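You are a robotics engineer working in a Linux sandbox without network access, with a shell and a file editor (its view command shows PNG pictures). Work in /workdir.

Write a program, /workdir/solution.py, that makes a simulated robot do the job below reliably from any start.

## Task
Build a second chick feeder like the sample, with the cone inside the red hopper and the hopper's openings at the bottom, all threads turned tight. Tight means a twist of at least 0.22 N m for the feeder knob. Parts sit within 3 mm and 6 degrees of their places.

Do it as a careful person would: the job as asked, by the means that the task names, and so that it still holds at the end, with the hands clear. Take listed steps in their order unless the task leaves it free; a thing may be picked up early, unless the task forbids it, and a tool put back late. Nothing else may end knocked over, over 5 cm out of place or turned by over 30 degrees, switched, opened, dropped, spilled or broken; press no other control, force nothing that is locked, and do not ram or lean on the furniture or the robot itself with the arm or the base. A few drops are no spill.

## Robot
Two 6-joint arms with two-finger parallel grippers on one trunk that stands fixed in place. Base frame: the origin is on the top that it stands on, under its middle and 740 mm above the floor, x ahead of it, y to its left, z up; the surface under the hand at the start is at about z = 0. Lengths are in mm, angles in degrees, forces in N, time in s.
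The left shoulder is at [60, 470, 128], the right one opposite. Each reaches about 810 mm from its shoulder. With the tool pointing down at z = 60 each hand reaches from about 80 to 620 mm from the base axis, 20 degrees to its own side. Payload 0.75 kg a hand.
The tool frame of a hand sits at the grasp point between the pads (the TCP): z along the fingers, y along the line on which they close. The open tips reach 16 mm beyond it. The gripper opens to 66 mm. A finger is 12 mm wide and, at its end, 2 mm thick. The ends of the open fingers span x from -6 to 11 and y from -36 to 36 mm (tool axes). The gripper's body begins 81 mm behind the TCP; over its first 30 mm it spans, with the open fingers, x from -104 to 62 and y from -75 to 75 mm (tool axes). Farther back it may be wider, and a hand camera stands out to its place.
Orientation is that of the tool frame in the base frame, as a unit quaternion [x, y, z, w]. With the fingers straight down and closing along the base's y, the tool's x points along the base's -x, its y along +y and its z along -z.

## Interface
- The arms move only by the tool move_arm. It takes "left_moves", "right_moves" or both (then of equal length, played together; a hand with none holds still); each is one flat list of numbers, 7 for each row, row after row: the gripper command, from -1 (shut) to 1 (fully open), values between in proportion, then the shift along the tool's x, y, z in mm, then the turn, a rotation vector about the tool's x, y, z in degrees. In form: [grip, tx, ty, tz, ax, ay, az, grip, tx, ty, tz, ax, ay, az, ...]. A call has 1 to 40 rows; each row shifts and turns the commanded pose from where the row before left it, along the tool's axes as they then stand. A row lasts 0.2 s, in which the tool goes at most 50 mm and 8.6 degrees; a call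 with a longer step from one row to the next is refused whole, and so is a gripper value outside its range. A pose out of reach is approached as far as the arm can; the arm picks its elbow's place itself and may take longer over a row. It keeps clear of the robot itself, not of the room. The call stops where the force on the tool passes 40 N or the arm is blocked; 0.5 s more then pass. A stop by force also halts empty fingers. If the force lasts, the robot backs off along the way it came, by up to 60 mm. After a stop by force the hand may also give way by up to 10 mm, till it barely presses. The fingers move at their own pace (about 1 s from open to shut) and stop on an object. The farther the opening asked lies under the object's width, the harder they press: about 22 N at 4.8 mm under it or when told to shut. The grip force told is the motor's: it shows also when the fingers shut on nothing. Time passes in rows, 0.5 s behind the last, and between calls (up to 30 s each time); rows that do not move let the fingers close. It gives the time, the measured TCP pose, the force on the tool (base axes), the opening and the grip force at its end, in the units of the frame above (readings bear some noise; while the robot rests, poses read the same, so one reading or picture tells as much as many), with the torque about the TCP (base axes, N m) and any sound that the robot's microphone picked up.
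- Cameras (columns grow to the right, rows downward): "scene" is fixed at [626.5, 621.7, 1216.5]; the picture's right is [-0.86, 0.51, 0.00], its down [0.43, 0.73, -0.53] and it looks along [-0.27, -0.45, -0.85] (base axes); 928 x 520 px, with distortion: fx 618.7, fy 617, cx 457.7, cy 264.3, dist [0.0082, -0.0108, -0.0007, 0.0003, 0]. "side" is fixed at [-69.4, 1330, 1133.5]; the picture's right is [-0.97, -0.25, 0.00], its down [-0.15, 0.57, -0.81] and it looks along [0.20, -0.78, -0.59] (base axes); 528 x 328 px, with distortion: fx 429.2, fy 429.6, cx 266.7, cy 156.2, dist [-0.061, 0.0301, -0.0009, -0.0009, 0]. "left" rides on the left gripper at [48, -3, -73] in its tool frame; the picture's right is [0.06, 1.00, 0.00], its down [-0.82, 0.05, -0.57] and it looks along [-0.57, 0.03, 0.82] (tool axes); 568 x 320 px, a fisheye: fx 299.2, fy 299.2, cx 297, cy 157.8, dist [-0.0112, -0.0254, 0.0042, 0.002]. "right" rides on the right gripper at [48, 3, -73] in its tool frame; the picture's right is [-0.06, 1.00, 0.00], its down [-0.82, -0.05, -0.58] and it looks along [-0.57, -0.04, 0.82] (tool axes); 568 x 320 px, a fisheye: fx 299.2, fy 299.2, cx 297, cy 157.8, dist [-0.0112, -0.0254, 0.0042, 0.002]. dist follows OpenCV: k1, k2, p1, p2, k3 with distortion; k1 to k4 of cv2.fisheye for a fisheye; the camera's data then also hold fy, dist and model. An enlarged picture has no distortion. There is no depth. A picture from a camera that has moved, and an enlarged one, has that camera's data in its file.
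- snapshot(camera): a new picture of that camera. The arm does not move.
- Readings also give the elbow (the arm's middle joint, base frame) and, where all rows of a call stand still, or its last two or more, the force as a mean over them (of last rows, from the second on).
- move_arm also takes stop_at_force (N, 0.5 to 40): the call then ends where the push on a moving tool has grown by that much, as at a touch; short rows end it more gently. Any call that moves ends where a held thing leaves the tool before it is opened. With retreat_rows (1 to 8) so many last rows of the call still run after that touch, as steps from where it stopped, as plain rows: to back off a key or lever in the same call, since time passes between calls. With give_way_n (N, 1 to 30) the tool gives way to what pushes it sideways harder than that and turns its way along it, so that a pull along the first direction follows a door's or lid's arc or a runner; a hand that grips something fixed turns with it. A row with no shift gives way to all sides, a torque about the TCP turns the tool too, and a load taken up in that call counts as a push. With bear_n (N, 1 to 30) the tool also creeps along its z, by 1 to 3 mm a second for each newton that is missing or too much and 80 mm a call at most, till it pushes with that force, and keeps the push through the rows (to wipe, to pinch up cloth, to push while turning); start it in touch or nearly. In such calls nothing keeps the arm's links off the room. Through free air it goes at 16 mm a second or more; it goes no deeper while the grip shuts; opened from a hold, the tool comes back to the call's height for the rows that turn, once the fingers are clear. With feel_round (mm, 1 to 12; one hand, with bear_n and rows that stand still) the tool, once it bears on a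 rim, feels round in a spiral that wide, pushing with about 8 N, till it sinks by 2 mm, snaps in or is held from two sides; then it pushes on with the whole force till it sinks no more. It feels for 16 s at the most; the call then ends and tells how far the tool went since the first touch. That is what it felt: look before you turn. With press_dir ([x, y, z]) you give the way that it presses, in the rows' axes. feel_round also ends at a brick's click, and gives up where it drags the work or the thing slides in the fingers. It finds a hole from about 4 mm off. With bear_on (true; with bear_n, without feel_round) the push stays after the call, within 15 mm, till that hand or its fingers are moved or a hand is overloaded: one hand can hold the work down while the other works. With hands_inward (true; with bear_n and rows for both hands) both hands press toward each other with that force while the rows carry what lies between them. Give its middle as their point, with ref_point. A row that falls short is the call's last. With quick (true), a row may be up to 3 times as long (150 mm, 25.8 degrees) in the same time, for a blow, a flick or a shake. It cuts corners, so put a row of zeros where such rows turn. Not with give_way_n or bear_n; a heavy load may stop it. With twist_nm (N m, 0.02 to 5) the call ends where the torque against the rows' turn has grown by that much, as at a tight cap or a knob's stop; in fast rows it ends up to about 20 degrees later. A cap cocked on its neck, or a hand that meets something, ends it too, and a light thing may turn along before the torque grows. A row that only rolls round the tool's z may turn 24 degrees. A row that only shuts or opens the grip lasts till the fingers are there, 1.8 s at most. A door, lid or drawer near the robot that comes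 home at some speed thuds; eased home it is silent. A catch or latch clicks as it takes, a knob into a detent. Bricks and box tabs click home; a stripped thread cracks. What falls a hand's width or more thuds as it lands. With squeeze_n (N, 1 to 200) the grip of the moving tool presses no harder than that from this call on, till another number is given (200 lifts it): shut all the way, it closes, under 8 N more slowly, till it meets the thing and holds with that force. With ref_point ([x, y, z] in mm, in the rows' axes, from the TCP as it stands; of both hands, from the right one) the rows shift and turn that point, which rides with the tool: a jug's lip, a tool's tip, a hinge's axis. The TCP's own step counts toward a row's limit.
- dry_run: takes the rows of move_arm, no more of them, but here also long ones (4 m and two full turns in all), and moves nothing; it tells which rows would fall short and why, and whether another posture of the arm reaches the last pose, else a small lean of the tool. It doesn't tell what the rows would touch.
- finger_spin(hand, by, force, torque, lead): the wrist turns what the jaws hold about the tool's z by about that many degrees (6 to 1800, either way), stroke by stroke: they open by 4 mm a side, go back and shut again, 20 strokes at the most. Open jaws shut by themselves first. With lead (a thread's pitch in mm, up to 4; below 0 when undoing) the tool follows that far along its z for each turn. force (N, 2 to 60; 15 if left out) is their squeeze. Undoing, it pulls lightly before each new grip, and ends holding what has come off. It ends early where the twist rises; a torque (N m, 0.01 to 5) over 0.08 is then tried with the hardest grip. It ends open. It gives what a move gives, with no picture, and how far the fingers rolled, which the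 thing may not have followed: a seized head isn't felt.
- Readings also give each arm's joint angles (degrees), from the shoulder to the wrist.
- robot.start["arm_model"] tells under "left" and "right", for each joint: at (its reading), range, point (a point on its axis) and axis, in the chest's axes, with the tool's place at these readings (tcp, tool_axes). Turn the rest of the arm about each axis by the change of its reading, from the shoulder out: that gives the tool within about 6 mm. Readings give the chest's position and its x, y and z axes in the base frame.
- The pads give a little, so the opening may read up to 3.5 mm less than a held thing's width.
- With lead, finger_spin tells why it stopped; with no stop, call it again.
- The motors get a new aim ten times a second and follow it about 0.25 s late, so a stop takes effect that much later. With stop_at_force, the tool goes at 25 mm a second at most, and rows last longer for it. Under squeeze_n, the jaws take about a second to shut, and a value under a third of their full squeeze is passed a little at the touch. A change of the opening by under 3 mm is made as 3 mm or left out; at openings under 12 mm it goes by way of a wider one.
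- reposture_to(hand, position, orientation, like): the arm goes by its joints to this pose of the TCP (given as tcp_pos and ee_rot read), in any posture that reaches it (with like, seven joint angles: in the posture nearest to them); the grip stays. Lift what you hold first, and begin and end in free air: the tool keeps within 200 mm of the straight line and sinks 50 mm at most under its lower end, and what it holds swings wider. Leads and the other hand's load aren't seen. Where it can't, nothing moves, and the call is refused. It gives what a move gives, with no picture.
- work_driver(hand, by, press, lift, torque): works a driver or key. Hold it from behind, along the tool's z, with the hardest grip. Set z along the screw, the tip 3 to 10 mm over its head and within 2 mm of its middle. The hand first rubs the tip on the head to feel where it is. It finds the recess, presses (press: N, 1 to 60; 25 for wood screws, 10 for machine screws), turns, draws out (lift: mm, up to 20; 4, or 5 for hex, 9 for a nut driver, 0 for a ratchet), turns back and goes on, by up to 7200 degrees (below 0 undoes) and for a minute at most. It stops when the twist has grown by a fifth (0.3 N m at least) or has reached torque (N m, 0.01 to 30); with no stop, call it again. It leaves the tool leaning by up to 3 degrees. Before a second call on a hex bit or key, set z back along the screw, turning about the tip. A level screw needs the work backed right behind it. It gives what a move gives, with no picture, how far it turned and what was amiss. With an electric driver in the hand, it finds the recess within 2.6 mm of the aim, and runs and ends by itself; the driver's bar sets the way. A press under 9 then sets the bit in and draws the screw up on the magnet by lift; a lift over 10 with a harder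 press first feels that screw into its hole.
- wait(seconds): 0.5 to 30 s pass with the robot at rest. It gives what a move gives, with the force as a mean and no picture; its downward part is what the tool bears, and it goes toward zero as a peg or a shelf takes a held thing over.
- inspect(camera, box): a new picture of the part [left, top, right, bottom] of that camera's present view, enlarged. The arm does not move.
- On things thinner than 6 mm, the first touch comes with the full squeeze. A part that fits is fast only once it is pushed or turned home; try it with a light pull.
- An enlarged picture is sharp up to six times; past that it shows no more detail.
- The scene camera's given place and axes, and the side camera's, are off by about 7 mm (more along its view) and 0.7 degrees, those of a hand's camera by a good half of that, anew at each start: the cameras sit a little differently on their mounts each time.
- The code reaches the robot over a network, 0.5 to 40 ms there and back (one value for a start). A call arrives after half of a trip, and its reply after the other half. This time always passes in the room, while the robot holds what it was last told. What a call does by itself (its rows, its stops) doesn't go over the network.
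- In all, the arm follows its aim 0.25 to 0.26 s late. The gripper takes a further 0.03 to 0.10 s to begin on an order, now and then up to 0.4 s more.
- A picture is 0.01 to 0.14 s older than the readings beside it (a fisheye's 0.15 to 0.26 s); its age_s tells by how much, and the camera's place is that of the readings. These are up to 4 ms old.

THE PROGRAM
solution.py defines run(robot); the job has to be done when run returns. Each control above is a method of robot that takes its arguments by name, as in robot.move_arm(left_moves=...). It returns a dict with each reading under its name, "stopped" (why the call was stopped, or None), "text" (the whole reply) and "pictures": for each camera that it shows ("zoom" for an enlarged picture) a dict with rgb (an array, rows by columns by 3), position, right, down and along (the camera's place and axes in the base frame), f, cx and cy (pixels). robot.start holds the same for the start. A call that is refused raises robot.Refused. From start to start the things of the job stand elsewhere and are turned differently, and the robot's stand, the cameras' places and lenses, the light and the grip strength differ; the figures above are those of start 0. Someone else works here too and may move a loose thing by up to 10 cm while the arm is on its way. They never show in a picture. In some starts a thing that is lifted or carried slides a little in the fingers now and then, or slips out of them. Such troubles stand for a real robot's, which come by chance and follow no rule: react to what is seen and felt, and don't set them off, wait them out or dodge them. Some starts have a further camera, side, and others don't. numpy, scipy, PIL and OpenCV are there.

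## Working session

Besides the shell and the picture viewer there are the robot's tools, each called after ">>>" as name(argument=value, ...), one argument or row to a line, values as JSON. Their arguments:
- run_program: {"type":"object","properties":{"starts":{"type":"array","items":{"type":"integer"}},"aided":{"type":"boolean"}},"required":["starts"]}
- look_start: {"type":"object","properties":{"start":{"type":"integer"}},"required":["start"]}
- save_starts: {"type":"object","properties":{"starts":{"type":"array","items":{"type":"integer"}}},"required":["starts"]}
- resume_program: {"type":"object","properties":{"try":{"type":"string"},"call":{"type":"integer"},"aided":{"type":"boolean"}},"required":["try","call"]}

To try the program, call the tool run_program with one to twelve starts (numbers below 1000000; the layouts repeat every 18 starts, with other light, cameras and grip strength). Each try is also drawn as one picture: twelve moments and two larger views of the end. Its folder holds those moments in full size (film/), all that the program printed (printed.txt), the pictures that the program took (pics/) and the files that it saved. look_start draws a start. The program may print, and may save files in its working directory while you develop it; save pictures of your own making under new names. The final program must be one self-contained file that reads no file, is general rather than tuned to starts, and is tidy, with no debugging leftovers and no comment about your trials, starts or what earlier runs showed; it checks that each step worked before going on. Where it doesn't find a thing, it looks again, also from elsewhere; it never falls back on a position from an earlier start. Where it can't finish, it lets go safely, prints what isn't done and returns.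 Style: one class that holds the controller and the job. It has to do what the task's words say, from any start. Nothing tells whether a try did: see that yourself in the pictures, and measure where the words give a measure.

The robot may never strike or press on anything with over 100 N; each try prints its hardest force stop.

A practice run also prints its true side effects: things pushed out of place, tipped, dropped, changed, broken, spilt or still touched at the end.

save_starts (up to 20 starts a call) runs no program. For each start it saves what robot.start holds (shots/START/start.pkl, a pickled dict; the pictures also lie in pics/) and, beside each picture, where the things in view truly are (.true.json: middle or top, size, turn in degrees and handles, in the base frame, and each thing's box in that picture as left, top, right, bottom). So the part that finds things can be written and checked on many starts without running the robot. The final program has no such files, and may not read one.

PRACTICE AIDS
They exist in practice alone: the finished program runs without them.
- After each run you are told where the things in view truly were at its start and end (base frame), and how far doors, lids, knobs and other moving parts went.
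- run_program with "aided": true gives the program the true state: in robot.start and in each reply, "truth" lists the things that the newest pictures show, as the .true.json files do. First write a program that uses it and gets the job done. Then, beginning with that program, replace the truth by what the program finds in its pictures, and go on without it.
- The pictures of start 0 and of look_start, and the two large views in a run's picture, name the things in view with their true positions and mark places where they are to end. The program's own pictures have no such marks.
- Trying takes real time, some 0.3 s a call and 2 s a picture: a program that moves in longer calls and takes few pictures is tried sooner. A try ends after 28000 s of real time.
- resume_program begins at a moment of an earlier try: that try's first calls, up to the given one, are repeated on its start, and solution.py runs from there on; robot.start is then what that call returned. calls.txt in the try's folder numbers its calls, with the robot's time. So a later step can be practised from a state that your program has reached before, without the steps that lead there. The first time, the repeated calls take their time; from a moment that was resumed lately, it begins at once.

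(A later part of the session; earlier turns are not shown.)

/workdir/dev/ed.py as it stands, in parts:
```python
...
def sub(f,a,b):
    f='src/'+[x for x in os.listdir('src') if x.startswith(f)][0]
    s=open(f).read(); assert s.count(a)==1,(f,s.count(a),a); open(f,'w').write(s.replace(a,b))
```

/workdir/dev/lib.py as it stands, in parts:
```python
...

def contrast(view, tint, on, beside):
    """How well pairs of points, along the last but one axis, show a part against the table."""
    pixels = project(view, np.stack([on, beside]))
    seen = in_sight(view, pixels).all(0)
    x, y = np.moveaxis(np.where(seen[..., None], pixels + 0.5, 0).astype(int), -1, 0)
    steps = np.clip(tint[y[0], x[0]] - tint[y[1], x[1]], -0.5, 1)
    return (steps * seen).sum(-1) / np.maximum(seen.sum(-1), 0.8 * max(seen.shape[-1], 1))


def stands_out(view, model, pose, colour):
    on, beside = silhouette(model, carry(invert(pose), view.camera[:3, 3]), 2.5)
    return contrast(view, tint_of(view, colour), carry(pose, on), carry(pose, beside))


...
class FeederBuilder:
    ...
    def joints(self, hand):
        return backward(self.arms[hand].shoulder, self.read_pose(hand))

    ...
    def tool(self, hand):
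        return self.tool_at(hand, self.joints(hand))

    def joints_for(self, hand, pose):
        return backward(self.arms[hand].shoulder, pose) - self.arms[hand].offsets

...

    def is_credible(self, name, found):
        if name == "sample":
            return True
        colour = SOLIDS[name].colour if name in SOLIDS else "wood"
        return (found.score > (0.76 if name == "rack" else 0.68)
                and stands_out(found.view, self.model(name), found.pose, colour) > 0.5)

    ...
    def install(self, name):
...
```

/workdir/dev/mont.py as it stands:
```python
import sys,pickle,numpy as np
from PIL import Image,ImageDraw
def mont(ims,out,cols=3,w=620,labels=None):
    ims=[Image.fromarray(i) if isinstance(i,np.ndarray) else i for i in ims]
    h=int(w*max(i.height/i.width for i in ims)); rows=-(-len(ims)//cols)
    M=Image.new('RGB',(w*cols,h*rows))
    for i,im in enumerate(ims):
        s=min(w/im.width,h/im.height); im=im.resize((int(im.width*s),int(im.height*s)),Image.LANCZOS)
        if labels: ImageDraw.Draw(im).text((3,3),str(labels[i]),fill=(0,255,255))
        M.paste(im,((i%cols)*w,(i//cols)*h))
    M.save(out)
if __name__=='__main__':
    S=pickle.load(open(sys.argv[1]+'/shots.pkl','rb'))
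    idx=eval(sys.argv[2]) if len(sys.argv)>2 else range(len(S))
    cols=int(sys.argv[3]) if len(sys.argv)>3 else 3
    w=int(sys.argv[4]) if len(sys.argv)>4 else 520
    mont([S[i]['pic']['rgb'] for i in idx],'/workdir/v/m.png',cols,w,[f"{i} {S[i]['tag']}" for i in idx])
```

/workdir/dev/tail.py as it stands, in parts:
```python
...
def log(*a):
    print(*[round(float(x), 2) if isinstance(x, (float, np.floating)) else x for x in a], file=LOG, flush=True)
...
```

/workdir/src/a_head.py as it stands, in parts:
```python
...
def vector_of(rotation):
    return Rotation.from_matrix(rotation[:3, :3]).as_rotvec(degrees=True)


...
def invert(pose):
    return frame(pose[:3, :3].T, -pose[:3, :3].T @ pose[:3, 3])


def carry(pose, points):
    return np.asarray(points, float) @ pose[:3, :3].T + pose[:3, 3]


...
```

```bash
cd /workdir && cat src/e_handle.py src/z_job.py
```

```text
    # ---- choosing how to take a part

    def best_heading(self, hand, place, steps, headings, opening, columns):
        """The heading at which the tool, at place @ turn @ step for all steps, has the most room."""
        hull = np.vstack([HAND_BODY, finger_points(opening)])
        best = SimpleNamespace(merit=-np.inf, room=-np.inf, heading=0.0)
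        for heading in headings:
            poses = [upright(*place, heading) @ step for step in steps]
            if not all(self.reaches(hand, pose, 2) for pose in poses):
                continue
            room = min(clearance(carry(pose, hull), columns) for pose in poses)
            strain = abs(wrap(heading - self.bearing(hand, place))) / 40
            strain += max(0, 32 - min(self.joints_for(hand, pose)[2] for pose in poses)) / 6
            if min(room, 14) - strain > best.merit:
                best = SimpleNamespace(merit=min(room, 14) - strain, room=room, heading=heading)
        return best

    def headings(self, hand, place):
        return self.bearing(hand, place) + np.arange(-135, 136, 15)

    def grips(self, name, tilts=None):
        """Poses of the tool in the frame of the part, which is counted as turned to the tool's heading."""
        grip = GRIPS[name]
        return [frame(pointing(0, tilt), (0, aside, grip.height)) @ frame(position=(0, 0, -PINCH))
                for tilt in tilts or grip.tilts for aside in grip.asides]

    def way_in(self, name):
        """How far the tool stays back, along its fingers, for them to be over the part."""
        return min(SOLIDS[name].height - GRIPS[name].height, 60) + FINGERTIP - PINCH + 9

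    def pick_heading(self, hand, name, pose, grip, without=None):
        steps = [grip @ frame(position=(0, 0, -back)) for back in (0, 20, self.way_in(name) + 35)]
        headings = self.headings(hand, pose[:3, 3])
        columns = self.obstacles(hand, pose if without is None else without)
        if name == "dish":
            columns += columns_of(name, pose)[:1]
        return self.best_heading(hand, pose[:3, 3], steps + [moved(grip, (0, 0, 35))], headings,
                                 GRIPS[name].opening, columns)

    def seat_heading(self, hand, name, seat, grip, headings=None, short=0.0):
        top = (ENTRY[name] if name == "bar" else ROD_TOP) + 14 - seat[2, 3]
        steps = [moved(grip, (0, 0, z)) for z in (short, (short + top) / 2, top)]
        steps.append(steps[0] @ frame(position=(0, 0, -self.way_in(name))))
        headings = self.headings(hand, seat[:3, 3]) if headings is None else headings
        return self.best_heading(hand, seat[:3, 3], steps, headings, min(GRIPS[name].width + 6, OPEN),
                                 self.obstacles(hand))

    # ---- taking and holding

    def is_holding(self, hand):
        held = self.arms[hand].held
        return held is not None and -4.5 < self.width(hand) - GRIPS[held.name].width < 2

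    def pick(self, hand, name, pose, grip, heading):
        """Takes the upright part from about that pose and lifts it clear."""
        arm, twist = self.arms[hand], heading - yaw_of(pose)
        self.set_opening(hand, GRIPS[name].opening)

        def grasp(back):
            turned = yaw_of(pose) + twist if name == "ring" else heading
            return upright(*pose[:3, 3], turned) @ grip @ frame(position=(0, 0, -back))

        self.make_way(hand, pose[:3, 3])
        self.travel(hand, grasp(self.way_in(name) + 35))
        for back in (self.way_in(name), 0):
            pose = self.locate(hand, name, pose)
            self.glide(hand, grasp(back + 6), 7)
            self.settle(hand, grasp(back + 2), 1.5, (0, 0, PINCH))
        self.settle(hand, grasp(0), 0.8, (0, 0, PINCH))
        part = upright(*pose[:3, 3], yaw_of(pose) if name == "ring" else heading)
        self.set_opening(hand, 0)
        arm.held = SimpleNamespace(name=name, pose=invert(self.tool(hand)) @ part)
        if not self.is_holding(hand):
            self.let_go(hand, name)
            raise RuntimeError(f"the fingers didn't close on the {name}")
        if name == "bar":
            self.slots = [slot for slot in self.slots if length(carry(self.things["rack"], (*slot, 0)) - pose[:3, 3]) > 25]
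        else:
            del self.things[name]
        self.glide(hand, moved(self.tool(hand), (0, 0, 6 if name == "dish" else 32)), 4)

    def locate(self, hand, name, pose):
        """The pose of a part that should stand near this one, from a new picture."""
        if name == "bar":
            rack = self.things["rack"]
            found = self.measure(hand, name, pose, 5, (6, 6, 1.2, 1, 1, 1), own=pose)
            if found is None:
                raise RuntimeError("the bar isn't in its slot")
            self.things["rack"] = moved(rack, found.pose[:3, 3] - pose[:3, 3])
            return self.things["rack"] @ invert(rack) @ pose
        found = self.measure(hand, name, pose)
        if found is None or not self.is_credible(name, found):
            self.things.pop(name)
            raise RuntimeError(f"the {name} isn't where it was")
        self.things[name] = found.pose
        return found.pose

    def check_hold(self, hand):
        """Measures how the part sits between the fingers."""
        arm = self.arms[hand]
        if not self.is_holding(hand):
            raise RuntimeError(f"the {arm.held.name} has slipped out of the fingers")
        model, part = part_model(arm.held.name), SOLIDS[arm.held.name]
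        middle = carry(arm.held.pose, model.middle)
        view = self.look(hand, carry(self.tool(hand), middle), max(part.radius, part.height / 3) + 12)
        view.camera = arm.mount
        found = fit(view, model, arm.held.pose, (4, 1.5, 4, 2, 6, 2), 6)
        if found.score > 0.5:
            arm.held.pose = found.pose
        return found.score > 0.5

    def let_go(self, hand, name):
        """Takes the push off, opens the fingers and draws them off the part."""
        arm = self.arms[hand]
        self.follow(hand, [self.joints(hand)], touching=True)
        self.set_opening(hand, min(GRIPS[name].width + 8, OPEN))
        arm.held = None
        self.glide(hand, self.tool(hand) @ frame(position=(0, 0, -self.way_in(name))), 6)

    # ---- setting down

    def lower(self, hand, goal, stride=3.0, push=6.0, beyond=0.0):
        """Lowers the tool to `beyond` under the goal, or till it pushes. Returns how far over it it stays."""
        aim = self.tool(hand)[2, 3] - goal[2, 3]
        free = self.reading[hand + "_ft_force"][2]
        while True:
            heights = np.linspace(aim, aim - stride, max(3, int(stride / 2.5)) + 1)[1:]
            aim = heights[-1]
            unhindered = self.follow(hand, [self.joints_for(hand, moved(goal, (0, 0, z))) for z in heights], True)
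            gap = self.tool(hand)[2, 3] - goal[2, 3]
            pushing = self.reading[hand + "_ft_force"][2] - free > push and gap - aim > 2
            if gap < 0.5 - beyond or pushing or gap - aim > 2 * push or not unhindered:
                return gap

    def line_up(self, hand, place, height):
        """Brings the held part's foot down to just over that height, square above the place."""
        held = self.arms[hand].held
        for above, tolerance in ((10, 0.8), (6.5, 0.5), (3, 0.4)):
            goal = moved(place, (0, 0, height + above - place[2, 3])) @ invert(held.pose)
            self.glide(hand, goal, 4)
            self.settle(hand, goal, tolerance, held.pose[:3, 3])

    def put_down(self, hand, spot, heading):
        """Stands the held part on the table."""
        held = self.arms[hand].held
        place = upright(*spot, 0, heading)
        goal = place @ invert(held.pose)
        if held.name == "dish":
            self.glide(hand, moved(goal, (0, 0, 7)), 6)
        else:
            self.travel(hand, moved(goal, (0, 0, 30)))
            self.check_hold(hand)
            goal = place @ invert(held.pose)
            self.glide(hand, moved(goal, (0, 0, 8)), 5)
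        if not self.is_holding(hand):
            raise RuntimeError(f"the {held.name} has slipped out of the fingers")
        self.settle(hand, moved(goal, (0, 0, 6)), 1.5)
        self.lower(hand, goal, 2.5, 4, 3)
        self.let_go(hand, held.name)
        self.things[held.name] = place

    # ---- making room and bringing things within reach

    def free_spots(self, radius, without):
        """Spots on the table where something that wide has room, with how much room it has."""
        spots = box_points((120, -480, 0), (440, 480, 0), 10)[::2, :2]
        x, y, size = np.array(self.obstacles(HANDS[0], without)).T[:3]
        return spots, (np.hypot(spots[:, :1] - x, spots[:, 1:] - y) - size).min(1) - radius

    def awkwardness(self, spot):
        """How far a dish at this spot lies beyond the arms' easy reach."""
        away = {hand: self.distance(hand, spot) for hand in HANDS}
        limits = [min(away.values()) - 500, 190 - length(spot)]
        for name, limit in (("rack", 510), ("ring", 600)):
            if name in self.things:
                limits.append(away[min(HANDS, key=lambda hand: self.distance(hand, self.things[name][:3, 3]))] - limit)
        return np.maximum(limits, 0).sum()

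    def place_dish(self):
        """Carries the dish, just off the table, to where the arms can work on it, if it isn't there."""
        dish = self.things["dish"]
        here = dish[:2, 3]
        if self.awkwardness(here) < 45:
            return
        spots, room = self.free_spots(85, dish)
        columns = self.obstacles(HANDS[0], dish)
        costs = [self.awkwardness(spot) + 0.05 * length(spot - here) + max(0, 35 - gap) for spot, gap in zip(spots, room)]
        wanted = min(clearance(np.array([[*here, 10]]), columns) - 1, 85 + 10)
        for index in np.argsort(costs):
            spot = spots[index]
            if costs[index] > self.awkwardness(here) - 15:
                return
            if room[index] < 10 or clearance(np.linspace((*here, 10), (*spot, 10), 30), columns) < wanted:
                continue
            for grip in self.grips("dish"):
                for hand in HANDS:
                    start = self.pick_heading(hand, "dish", dish, grip)
                    if start.room < 6:
                        continue
                    heading = start.heading + self.bearing(hand, spot) - self.bearing(hand, here)
                    steps = [grip, grip @ frame(position=(0, 0, -self.way_in("dish")))]
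                    if self.best_heading(hand, (*spot, 0), steps, [heading], 40, columns).room >= 6:
                        self.pick(hand, "dish", dish, grip, start.heading)
                        self.put_down(hand, spot, heading)
                        self.things["dish"] = upright(*spot, 0, yaw_of(dish) + heading - start.heading)
                        self.calibrate(hand, 4, new_spot=True)
                        self.calibrate(OTHER[hand], 4)
                        return

    def restage(self, name, seat):
        """Stands a part that no hand can both take and fit where one can."""
        pose, radius = self.things[name], SOLIDS[name].radius
        worker = min(HANDS, key=lambda hand: self.distance(hand, seat[:3, 3]))
        spots, room = self.free_spots(radius, pose)
        costs = [max(0, self.distance(worker, spot) - 470) + 0.1 * length(spot - pose[:2, 3]) + 2 * max(0, 55 - gap)
                 for spot, gap in zip(spots, room)]
        tilts = GRIPS[name].tilts if name == "ring" else (0, 15, 30, 45)
        takes = [(hand, grip, self.pick_heading(hand, name, pose, grip))
                 for grip in self.grips(name, tilts) for hand in HANDS]
        for index in np.argsort(costs)[:120:4]:
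            place = upright(*spots[index])
            if room[index] < 15 or length(place[:2, 3] - pose[:2, 3]) < 30:
                continue
            for hand, grip, take in takes:
                leave = take.room > 3 and self.pick_heading(hand, name, place, grip, without=pose)
                if leave and leave.room > 10:
                    self.pick(hand, name, pose, grip, take.heading)
                    self.put_down(hand, spots[index], leave.heading + self.twist(name, pose, take.heading))
                    return
        raise RuntimeError(f"the {name} is out of reach")

    # ---- the job

    def twist(self, name, pose, heading):
        """The turn of a held part's own frame against the tool's heading."""
        return yaw_of(pose) - heading if name == "ring" else 0.0

    def seat_headings(self, hand, name, twist):
        if name != "ring":
            return None
        dish = self.things["dish"]
        bearing = self.bearing(hand, dish[:3, 3])
        return bearing + wrap(yaw_of(dish) - twist + SOCKET_STEP * np.arange(7) - bearing)

    def next_seat(self, name):
        """Where on the dish the part belongs; bars fill the holes from the far side on."""
        if name != "bar":
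            return upright(z=SEAT[name])
        taken = [place[:2, 3] for part, place in self.fitted if part == "bar"]
        free = [socket for socket in SOCKETS if all(length(socket - other) > 1 for other in taken)]
        hand = min(HANDS, key=lambda hand: self.distance(hand, self.things["rack"][:3, 3]))
        socket = max(free, key=lambda socket: self.distance(hand, carry(self.things["dish"], (*socket, 0))))
        return upright(*socket, SEAT[name])

    def plan(self, name, seat):
        """The best hand, grip and part to fit at the seat, or None."""
        if name == "bar":
            poses = [self.things["rack"] @ upright(*slot, RACK_FOOT) for slot in self.slots]
        else:
            poses = [self.things[name]]
        best = None
        for rank, grip in enumerate(self.grips(name)):
            for hand in HANDS:
                pose = min(poses, key=lambda pose: self.distance(hand, pose[:3, 3]))
                take = self.pick_heading(hand, name, pose, grip)
                if take.room < 3:
                    continue
                twist = self.twist(name, pose, take.heading)
                for short in (0, 10, 20, 30, 40) if name == "cone" else (0,):
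                    fit_in = self.seat_heading(hand, name, seat, grip, self.seat_headings(hand, name, twist), short)
                    merit = take.merit + fit_in.merit - rank / len(GRIPS[name].asides) * 2.5 - short / 5
                    if fit_in.room > (-2 if name == "ring" else 3) and (best is None or merit > best.merit):
                        best = SimpleNamespace(merit=merit, hand=hand, pose=pose, grip=grip, short=short,
                                               heading=take.heading, twist=twist)
        return best

    def watch(self, hand):
        """Has the other hand's camera measure the dish and the held part against each other."""
        held, observer = self.arms[hand].held, OTHER[hand]
        dish = self.measure(observer, "dish", self.things["dish"])
        guess = self.tool(hand) @ held.pose
        part = dish and self.measure(observer, held.name, guess, 8, (6, 6, 6, 4, 4, 4), own=guess)
        if not part:
            return False
        self.things["dish"], held.pose = dish.pose, invert(self.tool(hand)) @ part.pose
        return True

    def mate(self, hand, local, plan):
        """Sets the held part onto its seat."""
        held = self.arms[hand].held
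        name, seat = held.name, self.things["dish"] @ local
        choice = self.seat_heading(hand, name, seat, plan.grip, self.seat_headings(hand, name, plan.twist), plan.short)
        turn = choice.heading + plan.twist - yaw_of(seat)

        def place():
            seat = self.things["dish"] @ local
            return upright(*seat[:3, 3], yaw_of(seat) + turn)

        def over(height, aside=0):
            return moved(place(), (0, 0, height - local[2, 3])) @ frame(position=(0, aside, 0)) @ invert(held.pose)

        self.make_way(hand, seat[:3, 3])
        if name == "bar":
            self.travel(hand, over(ENTRY[name] + 20))
        else:
            asides = [0] if name == "ring" else np.array([1, -1]) * (SOLIDS[name].radius + 28)
            self.travel(hand, max((over(ROD_TOP + 15, aside) for aside in asides),
                                  key=lambda pose: self.joints_for(hand, pose)[2]))
        self.check_hold(hand)
        if name == "ring":
            if not self.face(OTHER[hand], seat[:3, 3], 300, alone=False) or not self.watch(hand):
                raise RuntimeError("the ring and the bars can't be seen together")
        else:
            self.locate(hand, "dish", self.things["dish"])
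        if name != "bar":
            self.glide(hand, over(ROD_TOP + 13), 8)
            self.settle(hand, over(ROD_TOP + 12), 1.5, held.pose[:3, 3])
        if name == "ring":
            self.glide(hand, over(ENTRY[name] + 14), 4)
            self.watch(hand)
        self.line_up(hand, place(), ENTRY[name])
        goal = over(local[2, 3] + plan.short)
        if name == "knob":
            return self.lower(hand, goal, 2, 4)
        gap = self.lower(hand, over(ENTRY[name] - 7), 2.5)
        if gap < 2 and ENTRY[name] - local[2, 3] - plan.short > 25:
            gap = self.lower(hand, moved(goal, (0, 0, 12)), 8)
        if gap < 2:
            gap = self.lower(hand, goal, 3, 6, 0 if plan.short else 4)
        if gap > 3:
            raise RuntimeError(f"the {name} didn't go home")
        return gap

    def install(self, name):
        if not self.fitted:
            self.place_dish()
        local = self.next_seat(name)
        plan = self.plan(name, self.things["dish"] @ local)
        if plan is None and name != "bar":
            self.restage(name, self.things["dish"] @ local)
            plan = self.plan(name, self.things["dish"] @ local)
        if plan is None:
            raise RuntimeError(f"no hand can fit the {name}")
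        self.pick(plan.hand, name, plan.pose, plan.grip, plan.heading)
        self.mate(plan.hand, local, plan)
        if name == "knob":
            return
        self.let_go(plan.hand, name)
        self.fitted.append((name, local))

    def survey(self):
        self.slots = list(RACK_SLOTS)
        self.search(["dish"], rough=True)
        for hand in sorted(HANDS, key=lambda hand: self.distance(hand, self.things["dish"][:3, 3])):
            self.calibrate(hand, 8)
        self.search(["sample", "ring", "rack", "tube", "lid", "cone", "knob"])

    def build(self):
        self.survey()
        for name in ["cone"] + ["bar"] * 7 + ["ring", "tube", "lid", "knob"]:
            self.install(name)


def run(robot):
    FeederBuilder(robot).build()
```

```bash
cd /workdir && cat dev/build.py dev/tail.py dev/trace.py dev/x3.py dev/L dev/ed.py; cat dev/fits.py
```

```text
"""usage: build.py final | build.py EXPERIMENT.py [state.pkl]"""
import sys,glob,base64,re
src=''.join(open(f).read() for f in sorted(glob.glob('/workdir/src/*.py')))
open('/workdir/dev/lib.py','w').write(src)
if sys.argv[1]=='final': out=src
else:
    state=base64.b64encode(open(sys.argv[2],'rb').read()).decode() if len(sys.argv)>2 else ''
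    call0=int(re.findall(r'state_(\d+)',sys.argv[2])[0]) if state else 0
    out=src+f'\nSTATE={state!r}\nCALL0={call0}\n'+open('/workdir/dev/trace.py').read()+open('/workdir/dev/'+sys.argv[1]).read()+open('/workdir/dev/tail.py').read()
compile(out,'solution.py','exec'); open('/workdir/solution.py','w').write(out)

# ===== development only
import pickle, time, traceback, base64, sys
np.set_printoptions(suppress=True, precision=2, linewidth=220)
LOG = open('log.txt', 'w')
T0 = time.time()
def log(*a):
    print(*[round(float(x), 2) if isinstance(x, (float, np.floating)) else x for x in a], file=LOG, flush=True)
def P(T): return f"{T[:3,3].round(1)} yaw {yaw_of(T):.1f} lean {lean_of(T):.1f}"
_fit = fit; NPIC = [0]; LAST = [None]
def fit(view, model, guess, doubt, span=0.0, turns=(0,)):
    r = _fit(view, model, guess, doubt, span, turns)
    name = '+'.join(sorted({n for n, _ in model.pieces})) or 'fingers'
    im = np.clip(view.image * 255, 0, 255).astype(np.uint8); im[view.blind > 0] = im[view.blind > 0] * 0.75 + (0, 0, 30)
    pts, px, ways = trace(view, r.pose, *visible_edges(view, model, r.pose))
    for p in px: cv2.circle(im, (int(p[0] * 16), int(p[1] * 16)), 14, (0, 255, 0), -1, cv2.LINE_AA, 4)
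    NPIC[0] += 1; cv2.putText(im, f'{NPIC[0]} {name} {r.score:.2f}', (4, 22), 0, 0.7, (0, 255, 255), 2)
    cv2.imwrite(f'fit{NPIC[0]:03d}.jpg', im[..., ::-1], [cv2.IMWRITE_JPEG_QUALITY, 88])
    log(f'   fit{NPIC[0]}', name, f'{r.score:.2f} n{len(px)}', P(r.pose), 'd', (carry(r.pose, model.middle) - carry(guess, model.middle)).round(1))
    return r
class Spy:
    def __init__(s, robot): s.r = robot; s.n = 0; s.start = robot.start; s.Refused = robot.Refused; s.truth = robot.start.get('truth', [])
    def __getattr__(s, k):
        def call(**a):
            s.n += 1; o = getattr(s.r, k)(**a)
            if o.get('truth'): s.truth = o['truth']
            if o.get('stopped'): log('   STOPPED', k, o['stopped'])
            for line in o['text'].split('\n'):
                if any(w in line.lower() for w in ('sound', 'heard', 'click', 'thud', 'crack', 'short')): log('   TEXT', s.n, line[:200])
            if k in ('finger_spin',): log('   SPIN', a, [l for l in o['text'].split('\n') if not l.startswith(('left_', 'right_', 'chest', 'truth'))][:6])
            return o
        return call
def traced(cls, name):
    f = getattr(cls, name)
    def g(self, *a, **k):
        show = lambda x: (x[:3,3].round(0) if isinstance(x, np.ndarray) and x.shape == (4, 4) else x if isinstance(x, (str, int, float, list)) and len(str(x)) < 80 else '')
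        log(f'[{self.robot.n} t{self.reading["clock"]:.0f}]', name, *[show(x) for x in a])
        if name in SAVE: save(self, name)
        try: r = f(self, *a, **k)
        except RuntimeError as e: log('   RAISED', name, e); raise
        if name in ('lower', 'line_up', 'pick'): state(self, a[0], f'-> {r if r is None else round(r,1)}')
        elif name == 'plan' and r: log('   ->', r.hand, 'tilt', 180 - lean_of(r.grip), 'aside', r.grip[1, 3], 'short', r.short, 'merit', r.merit, 'head', r.heading)
        elif isinstance(r, (bool, np.bool_, float)) and not (r is True or r is np.True_): log('   ->', name, r)
        return r
    setattr(cls, name, g)
def state(b, h, tag=''):
    a = b.arms[h]; log('   ', tag, 'tool', b.tool(h)[:3, 3].round(1), 'F', np.array(b.reading[h + '_ft_force']), 'w', b.width(h), *(['part', P(b.tool(h) @ a.held.pose)] if a.held else []))
def save(self, tag):
    state = {k: v for k, v in self.__dict__.items() if k not in ('robot', 'reading')}
    state['lenses'] = {c: {**l, 'rgb': l['rgb'].shape} for c, l in self.lenses.items()}
    pickle.dump(state, open(f'state_{self.robot.n + CALL0}.pkl', 'wb'))
SAVE = ('install', 'install_bar', 'place_dish', 'tighten', 'mate', 'work')
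for n in TRACE:
    if hasattr(FeederBuilder, n): traced(FeederBuilder, n)
def report(b):
    for h, a in b.arms.items(): log(h, 'offsets', a.offsets, 'mount', (a.mount[:3, 3] - a.given_mount[:3, 3]))
    for n, T in b.things.items(): log(n, P(T))
def run(robot):
    spy = Spy(robot)
    if STATE:
        b = FeederBuilder.__new__(FeederBuilder); b.__dict__.update(pickle.loads(base64.b64decode(STATE))); b.robot = spy
        b.lenses = {c: {**l, 'rgb': np.zeros(l['rgb'], np.uint8)} for c, l in b.lenses.items()}
        b.reading = robot.start if 'left_tcp_pos' in robot.start else robot.wait(seconds=0.5)
        for a in b.arms.values():
            if a.seen_mount is a.given_mount: a.seen_mount = a.given_mount.copy()
    else: b = FeederBuilder(spy)
    try: experiment(b)
    except Exception:
        log(traceback.format_exc()); print(traceback.format_exc()[-400:])
    report(b); save(b, 'end'); log('calls', spy.n, 'cpu', time.process_time(), 'wall', time.time() - T0)
TRACE=('search','calibrate','install','tighten','mate','plan','pick','restage','put_down','lower','press','line_up','recover','verify')
def experiment(b):
    b.build(); h=[h for h in HANDS if b.arms[h].held][0]; save(b,'x')
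#!/bin/bash
# L RUN [from-pattern] [lines]
f=$(ls -d /workdir/runs/$1*|head -1)/log.txt
sed -n "/${2:-.}/,\$p" $f | grep -v '^  File\|^    [a-z~^ ]*[\^~]' | sed 's/  */ /g; s/\[ /[/g; s/ \]/]/g' | cut -c1-170 | head -${3:-80}
import os; os.chdir('/workdir')
def sub(f,a,b):
    f='src/'+[x for x in os.listdir('src') if x.startswith(f)][0]
    s=open(f).read(); assert s.count(a)==1,(f,s.count(a),a); open(f,'w').write(s.replace(a,b))
import sys,glob; sys.path.insert(0,'/workdir/dev')
from mont import mont; from PIL import Image
d=glob.glob('/workdir/runs/'+sys.argv[1]+'*')[0]; idx=eval(sys.argv[2]); cols=int(sys.argv[3]) if len(sys.argv)>3 else 4; w=int(sys.argv[4]) if len(sys.argv)>4 else 400
mont([Image.open(f'{d}/fit{i:03d}.jpg') for i in idx],'/workdir/v/m.png',cols,w)
```

```bash
cd /workdir && dev/L 013_start32 "install" 70; echo ------; dev/L 013_start18 "install bar" 30
```

```text
[63 t127] install cone
[63 t127] plan cone [213. 8. 11.]
 -> left tilt 45.0 aside 0.0 short 0 merit 19.46 head 41.5
[63 t127] pick left cone [421. 231. -0.] [-6. 0. 46.] 41.5
 fit39 cone 0.96 n184 [421.2 231.8 1.3] yaw 161.1 lean 0.4 d [0.5 0.7 1.6]
 fit40 cone 0.95 n186 [421.4 231.9 1.1] yaw 160.9 lean 0.4 d [0.2 0.1 -0.2]
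 -> None tool [416.5 227. 81.3] F [0. -0.1 -2.6] w 16.7 part [421.7 230.8 33.7] yaw 41.2 lean 0.4
[77 t155] mate left [0. 0. 11.] 
 fit41 cone 0.99 n207 [28.5 -0.1 37.8] yaw -179.8 lean 134.5 d [-0.8 0.2 -0.3]
 fit42 dish 0.95 n260 [212.7 6.8 1.6] yaw 137.7 lean 0.3 d [0.3 -0.8 1.6]
[81 t164] line_up left [213. 7. 13.] 165.0
 -> None tool [207.3 11.3 215.8] F [-0.9 -1.3 0.5] w 16.7 part [212.7 6.7 169.] yaw -41.8 lean 0.1
[84 t168] lower left [207. 11. 206.] 2.5
 -> -1.3 tool [208.1 11.5 205.2] F [0.5 -0.2 1.6] w 16.7 part [213.4 6.8 158.4] yaw -42.0 lean 0.1
[88 t174] lower left [207. 11. 71.] 8
 -> -2.0 tool [209.1 11.4 69.5] F [-0.3 -0.4 0.9] w 16.7 part [214.4 6.4 22.7] yaw -41.3 lean 0.4
[105 t196] lower left [207. 11. 59.] 3 6 4
 -> -0.5 tool [209.3 10.2 59.] F [-2.1 3.8 9.4] w 16.7 part [215. 4.9 12.3] yaw -41.4 lean 0.9
 -> mate -0.47
[113 t207] install bar
[113 t207] plan bar [239. -57. 14.]
 -> left tilt 0.0 aside 0.0 short 0 merit 25.14 head -50.24
[113 t207] pick left bar [248. 401. 4.] [0. 0. 71.] -50.24
 fit43 bar 0.86 n165 [249.1 399.8 3.3] yaw 0.6 lean 0.2 d [0.7 -0.8 -0.6]
 fit44 bar 0.94 n170 [249.5 399.7 3.1] yaw 0.6 lean 0.3 d [0.3 -0.1 -0.2]
 -> None tool [250.4 400.6 108.5] F [1.2 -0.4 -2.7] w 14.8 part [251.6 400.5 38.5] yaw -50.3 lean 1.3
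[124 t229] mate left [-62. 30. 12.] 
 fit45 bar 0.93 n161 [1.1 -0.1 71.2] yaw 179.9 lean 178.5 d [-0.7 -0.1 1.3]
 fit46 cone+dish 0.88 n312 [212.7 6. 1.] yaw 137.7 lean 0.2 d [-0.2 -0.9 -0.6]
[127 t237] line_up left [238. -58. 13.] 28.0
 -> None tool [238.9 -58.8 105.] F [-1.4 6.5 -1.2] w 14.8 part [238.5 -59.5 33.7] yaw -101.3 lean 0.2
[151 t270] lower left [239. -57. 93.] 2.5
 -> -5.0 tool [238.2 -55.3 88.1] F [0.1 0.4 1.] w 14.8 part [237.9 -56.1 16.9] yaw -101.2 lean 0.2
[156 t277] lower left [239. -57. 84.] 3 6 4
 -> -0.8 tool [238.2 -57.1 83.4] F [0.4 -3.5 12.4] w 14.8 part [238.4 -59.1 12.1] yaw -101.2 lean 1.0
 -> mate -0.75
[162 t285] install bar
[162 t285] plan bar [179. -54. 13.]
 -> left tilt 0.0 aside 0.0 short 0 merit 26.88 head -62.34
[162 t285] pick left bar [250. 350. 3.] [0. 0. 71.] -62.34
 fit47 bar 0.83 n169 [250.3 349. 3.1] yaw 0.6 lean 0.4 d [-0.2 -0.5 0.1]
 fit48 bar 0.88 n172 [250.3 348.9 3.4] yaw 0.6 lean 0.3 d [-0.5 0.2 0.2]
 -> None tool [252.5 349.6 110.5] F [1. -0.8 -1.1] w 14.4 part [253.4 347.9 39.2] yaw -62.5 lean 1.3
[172 t306] mate left [-15. 67. 12.] 
 fit49 bar 0.86 n148 [0.9 -0.8 71.3] yaw -179.5 lean 178.7 d [0.6 0.6 -0.]
 fit50 bar+cone+dish 0.81 n371 [213. 6.8 1.2] yaw 138.0 lean 0.1 d [0.5 0.9 0.2]
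 RAISED mate the dish isn't where it was
 RAISED install the dish isn't where it was
Traceback (most recent call last):
RuntimeError: the dish isn't where it was

left offsets [0.88 0.03 0.03 -1.1 2.66 -0.16] mount [-2.05 -2.96 -0.64]
right offsets [0.06 -0.14 -0.03 0.17 0.91 -1.39] mount [-5.55 -0.2 2.98]
ring [464.4 -270.9 -1.5] yaw 123.5 lean 0.1
rack [278.3 349.2 -0.8] yaw 0.6 lean 0.4
tube [426. 406.2 2.] yaw -151.2 lean 0.2
knob [450.8 -41.1 -0.9] yaw 129.4 lean 0.5
sample [613.6 244.1 -2.2] yaw 177.5 lean 0.1
lid [224.4 -179.3 -1.] yaw 103.9 lean 0.1
calls 175 cpu 24.28 wall 279.57
------
[162 t294] install bar
[162 t294] plan bar [359. -14. 13.]
 -> right tilt 34.0 aside 0.0 short 0 merit 19.17 head 68.2
[162 t294] pick right bar [317. 173. 2.] [-5. 0. 69.] 68.2
 fit52 bar 0.91 n172 [316. 175.5 4.4] yaw -0.1 lean 0.2 d [-1. 3.3 2.6]
 fit53 bar 0.90 n172 [315.9 175.2 4.9] yaw -0.1 lean 0.0 d [-0.4 -0.2 0.5]
 -> None tool [314.2 173.9 111.7] F [-0.7 -3.3 0.] w 14.6 part [316.3 176.6 38.4] yaw 68.4 lean 0.1
[182 t332] mate right [-62. 30. 12.] 
 fit54 bar 0.85 n190 [38.8 0.2 62.2] yaw 179.8 lean 145.6 d [0. 1.2 0.]
 fit55 cone+dish 0.76 n333 [312.9 35.5 0.8] yaw 159.7 lean 0.3 d [2. -0.6 -0.3]
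 RAISED mate the dish isn't where it was
 RAISED install the dish isn't where it was
Traceback (most recent call last):
RuntimeError: the dish isn't where it was

left offsets [-0.06 -0.1 -0.06 0.34 -0.55 -2.09] mount [2.56 -0.33 -0.84]
right offsets [0.58 -0.12 -0.21 -1.61 -0.72 -0.76] mount [-3.78 1.25 -3.87]
rack [287.9 250.2 1.2] yaw -0.1 lean 0.3
lid [231.4 -60.4 -0.8] yaw 95.9 lean 0.1
knob [361.7 -388. -0.6] yaw 109.2 lean 0.4
sample [624.7 139. -2.7] yaw 125.7 lean 0.2
tube [486.7 386.2 -1.8] yaw 178.3 lean 0.3
```

```bash
cd /workdir && python3 - <<'E'
import sys; sys.path.insert(0,'dev')
from mont import mont; from PIL import Image
mont([Image.open(f) for f in ['runs/013_start32/fit046.jpg','runs/013_start32/fit050.jpg','runs/013_start18/fit055.jpg','runs/013_start18/fit054.jpg']],'v/m.png',2,700)
E
ls runs/013_start32 | tr '\n' ' '
```

```text
calls.txt film film.png fit001.jpg fit002.jpg fit003.jpg fit004.jpg fit005.jpg fit006.jpg fit007.jpg fit008.jpg fit009.jpg fit010.jpg fit011.jpg fit012.jpg fit013.jpg fit014.jpg fit015.jpg fit016.jpg fit017.jpg fit018.jpg fit019.jpg fit020.jpg fit021.jpg fit022.jpg fit023.jpg fit024.jpg fit025.jpg fit026.jpg fit027.jpg fit028.jpg fit029.jpg fit030.jpg fit031.jpg fit032.jpg fit033.jpg fit034.jpg fit035.jpg fit036.jpg fit037.jpg fit038.jpg fit039.jpg fit040.jpg fit041.jpg fit042.jpg fit043.jpg fit044.jpg fit045.jpg fit046.jpg fit047.jpg fit048.jpg fit049.jpg fit050.jpg log.txt pics printed.txt solution.py state_113.pkl state_124.pkl state_162.pkl state_172.pkl state_175.pkl state_63.pkl state_77.pkl 
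```

View /workdir/v/m.png

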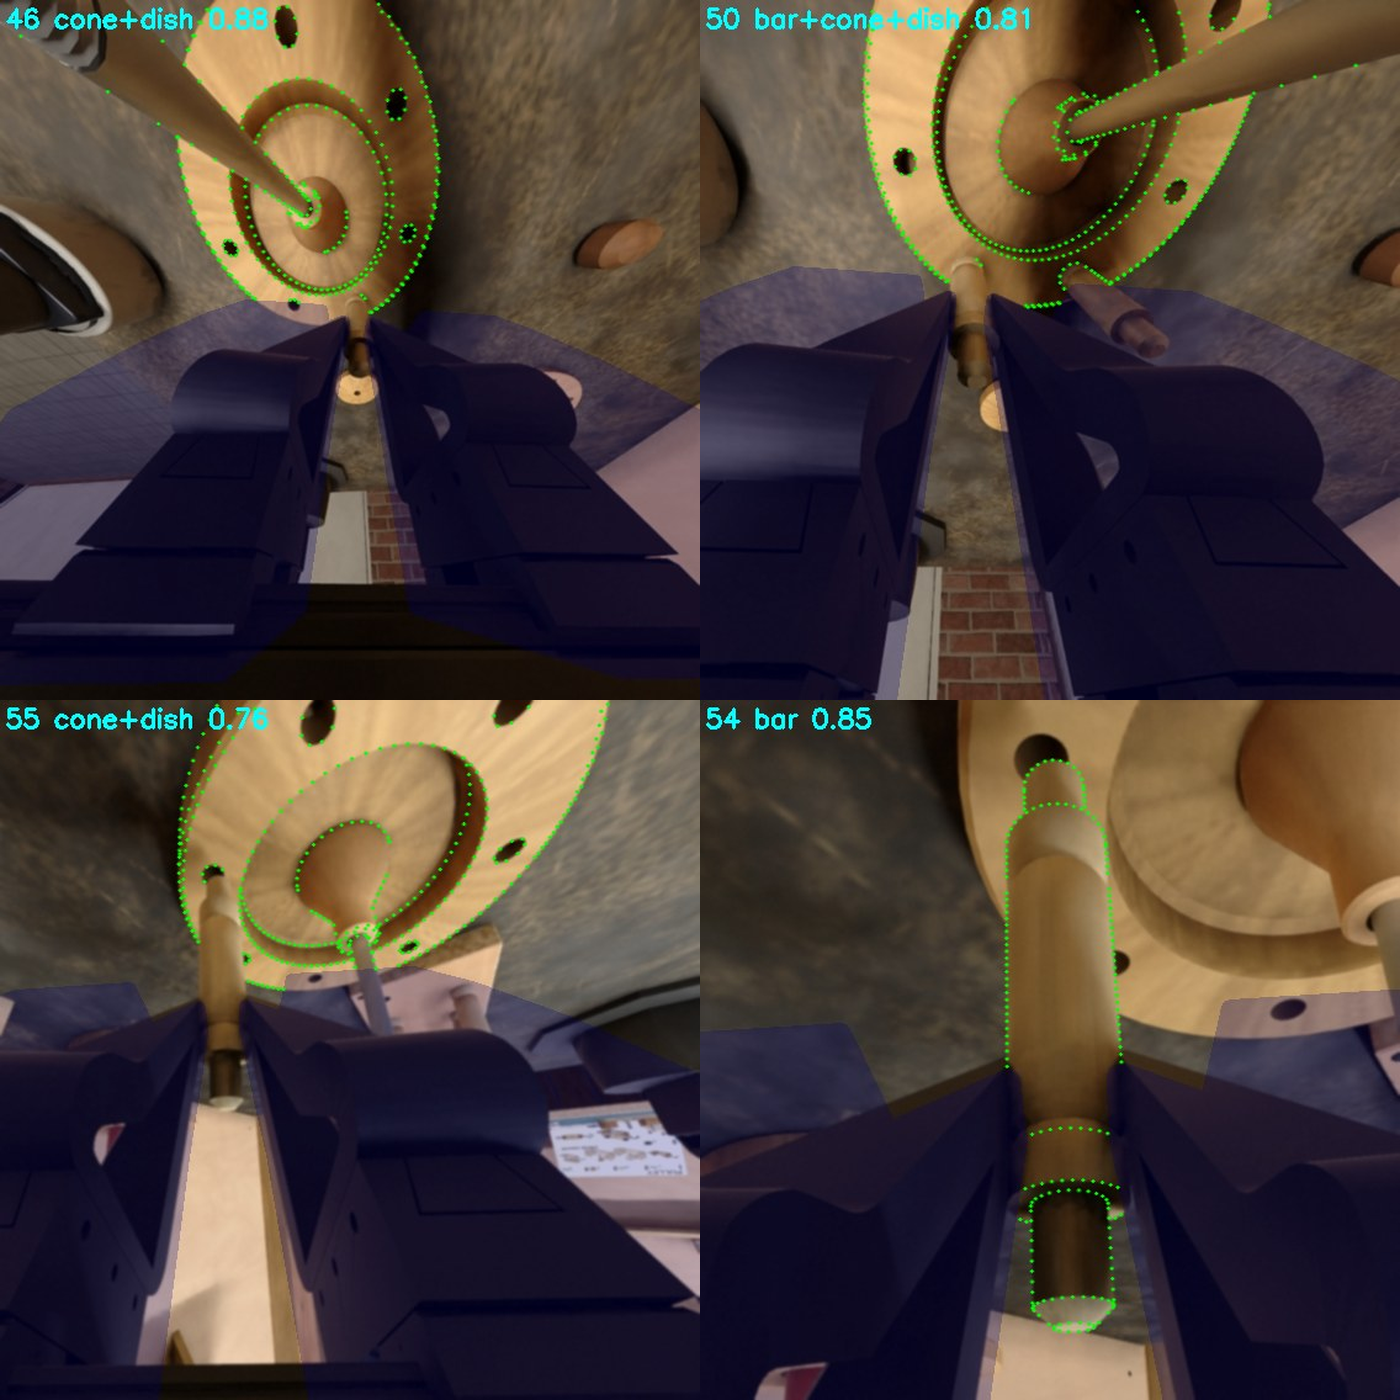

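```bash
cd /workdir && sed -n '126,160p' runs/013_start32/calls.txt | cut -c1-220; cat runs/013_start32/printed.txt | head
```

```text
126 237.1 s inspect
127 237.3 s inspect
128 239.3 s move_arm
129 240.6 s move_arm
130 241.9 s move_arm
131 243.2 s move_arm
132 244.6 s move_arm
133 245.9 s move_arm
134 247.2 s move_arm
135 248.6 s move_arm
136 249.9 s move_arm
137 251.2 s move_arm
138 252.5 s move_arm
139 253.8 s move_arm
140 255.2 s move_arm
141 256.5 s move_arm
142 257.8 s move_arm
143 259.1 s move_arm
144 260.7 s move_arm
145 262.0 s move_arm
146 263.3 s move_arm
147 264.6 s move_arm
148 266.0 s move_arm
149 267.3 s move_arm
150 268.6 s move_arm
151 270.0 s move_arm
152 271.3 s move_arm
153 272.6 s move_arm
154 273.9 s move_arm
155 275.3 s move_arm
156 276.6 s move_arm
157 277.9 s move_arm
158 279.2 s move_arm
159 280.6 s move_arm
160 281.5 s move_arm
^^^^^^^^^^^^^^^^
  File "solution.py", line 1414, in g
    try: r = f(self, *a, **k)
             ~^^^^^^^^^^^^^^^
  File "solution.py", line 1318, in mate
    self.locate(hand, "dish", self.things["dish"])
    ~~~~~~~~~~~^^^^^^^^^^^^^^^^^^^^^^^^^^^^^^^^^^^
  File "solution.py", line 1098, in locate
    raise RuntimeError(f"the {name} isn't where it was")
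RuntimeError: the dish isn't where it was
```

```bash
cd /workdir && python3 - <<'E'
import sys; sys.path.insert(0,'dev')
from ed import sub
sub('b_','''def contrast(view, tint, on, beside):
    """How well pairs of points, along the last but one axis, show a part against the table."""''','''def contrast(view, tint, on, beside, least_seen=0.8):
    """How well pairs of points, along the last but one axis, show a part against the table."""''')
sub('b_','np.maximum(seen.sum(-1), 0.8 * max(seen.shape[-1], 1))','np.maximum(seen.sum(-1), least_seen * max(seen.shape[-1], 1))')
sub('b_','''def stands_out(view, model, pose, colour):''','''def stands_out(view, model, pose, colour, least_seen):''')
sub('b_','carry(pose, on), carry(pose, beside))','carry(pose, on), carry(pose, beside), least_seen)')
sub('d_','def is_credible(self, name, found):','def is_credible(self, name, found, least_seen=0.8):')
sub('d_','found.pose, colour) > 0.5)','found.pose, colour, least_seen) > 0.5)')
sub('e_','''        if found is None or not self.is_credible(name, found):''','''        if found is None or not (found.score > 0.65 if name == "dish" else self.is_credible(name, found, 0.25)):''')
E
cat > dev/x4.py <<'E'
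TRACE=('search','calibrate','install','tighten','mate','plan','pick','restage','put_down','lower','press','line_up','recover','verify')
def experiment(b):
    f=FeederBuilder.glide
    def g(self,hand,goal,*a,**k):
        r=f(self,hand,goal,*a,**k); t=self.tool(hand); arm=self.arms[hand]
        log('     glide',self.robot.n,'miss',(goal[:3,3]-t[:3,3]).round(1),'rot',vector_of(invert(t)@goal).round(1),'dq',(self.joints_for(hand,goal)-self.joints(hand)).round(2),'sag',arm.sag.round(1),'F',self.reading[hand+'_ft_force'])
        return r
    FeederBuilder.glide=g
    b.install('bar')
    FeederBuilder.glide=f
    for name in ['bar']*6+['ring','tube','lid','knob']: b.install(name)
E
python3 dev/build.py x4.py runs/013_start32/state_113.pkl
```

```text
(no output)
```

>>> resume_program(
  try="013_start32",
  call=113,
  aided=true,
)

```text
start 32: the program ran to its end; ended at 273 s after 41 calls; force stops 0; side effects: newfeeder bar4 is still touched; picture: runs/014_start32/film.png
truly, at the start (base frame, mm): feeder dish middle [217.0, 8.0, 83.0], turned -17.0 degrees; guard bar middle [313.0, 425.0, 51.0], turned -90.0 degrees; guard bar middle [313.0, 375.0, 51.0], turned -90.0 degrees; guard bar middle [313.0, 325.0, 51.0], turned -90.0 degrees; guard bar middle [313.0, 275.0, 51.0], turned -90.0 degrees; guard bar middle [257.0, 400.0, 51.0], turned -90.0 degrees; guard bar middle [257.0, 350.0, 51.0], turned -90.0 degrees; guard bar middle [257.0, 300.0, 51.0], turned -90.0 degrees; spreader cone middle [427.0, 229.0, 24.0], turned -145.0 degrees; guard ring middle [466.0, -274.0, 6.0], turned 72.0 degrees; hopper tube middle [436.0, 404.0, 63.0], turned 108.0 degrees; hopper lid middle [227.0, -180.0, 12.0], turned 116.0 degrees;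 feeder knob middle [456.0, -46.0, 16.0], turned -166.0 degrees; sample sign middle [610.0, 10.0, 30.0], turned -94.0 degrees; sample feeder middle [620.0, 240.0, 91.0], turned -80.0 degrees
truly, at the end (base frame, mm): feeder dish middle [218.0, 7.0, 83.0], turned -17.0 degrees; guard bar middle [313.0, 425.0, 51.0], turned -90.0 degrees; guard bar middle [313.0, 375.0, 51.0], turned -90.0 degrees; guard bar middle [313.0, 325.0, 51.0], turned -90.0 degrees; guard bar middle [313.0, 275.0, 51.0], turned -90.0 degrees; guard bar middle [244.0, -58.0, 73.0], turned -136.0 degrees; guard bar middle [257.0, 350.0, 51.0], turned -90.0 degrees; guard bar middle [257.0, 300.0, 51.0], turned -90.0 degrees; spreader cone middle [219.0, 6.0, 34.0], turned 130.0 degrees; guard ring middle [466.0, -274.0, 6.0], turned 72.0 degrees; hopper tube middle [436.0, 404.0, 63.0], turned 108.0 degrees; hopper lid middle [227.0, -180.0, 12.0], turned 116.0 degrees; feeder knob middle [456.0, -46.0, 16.0], turned -166.0 degrees; sample sign middle [610.0, 10.0, 30.0], turned -94.0 degrees
r = f(self, *a, **k)
             ~^^^^^^^^^^^^^^^
  File "solution.py", line 1349, in install
    self.mate(plan.hand, local, plan)
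    ~~~~~~~~~^^^^^^^^^^^^^^^^^^^^^^^^
  File "solution.py", line 1423, in g
    try: r = f(self, *a, **k)
             ~^^^^^^^^^^^^^^^
  File "solution.py", line 1335, in mate
    raise RuntimeError(f"the {name} didn't go home")
RuntimeError: the bar didn't go home
```

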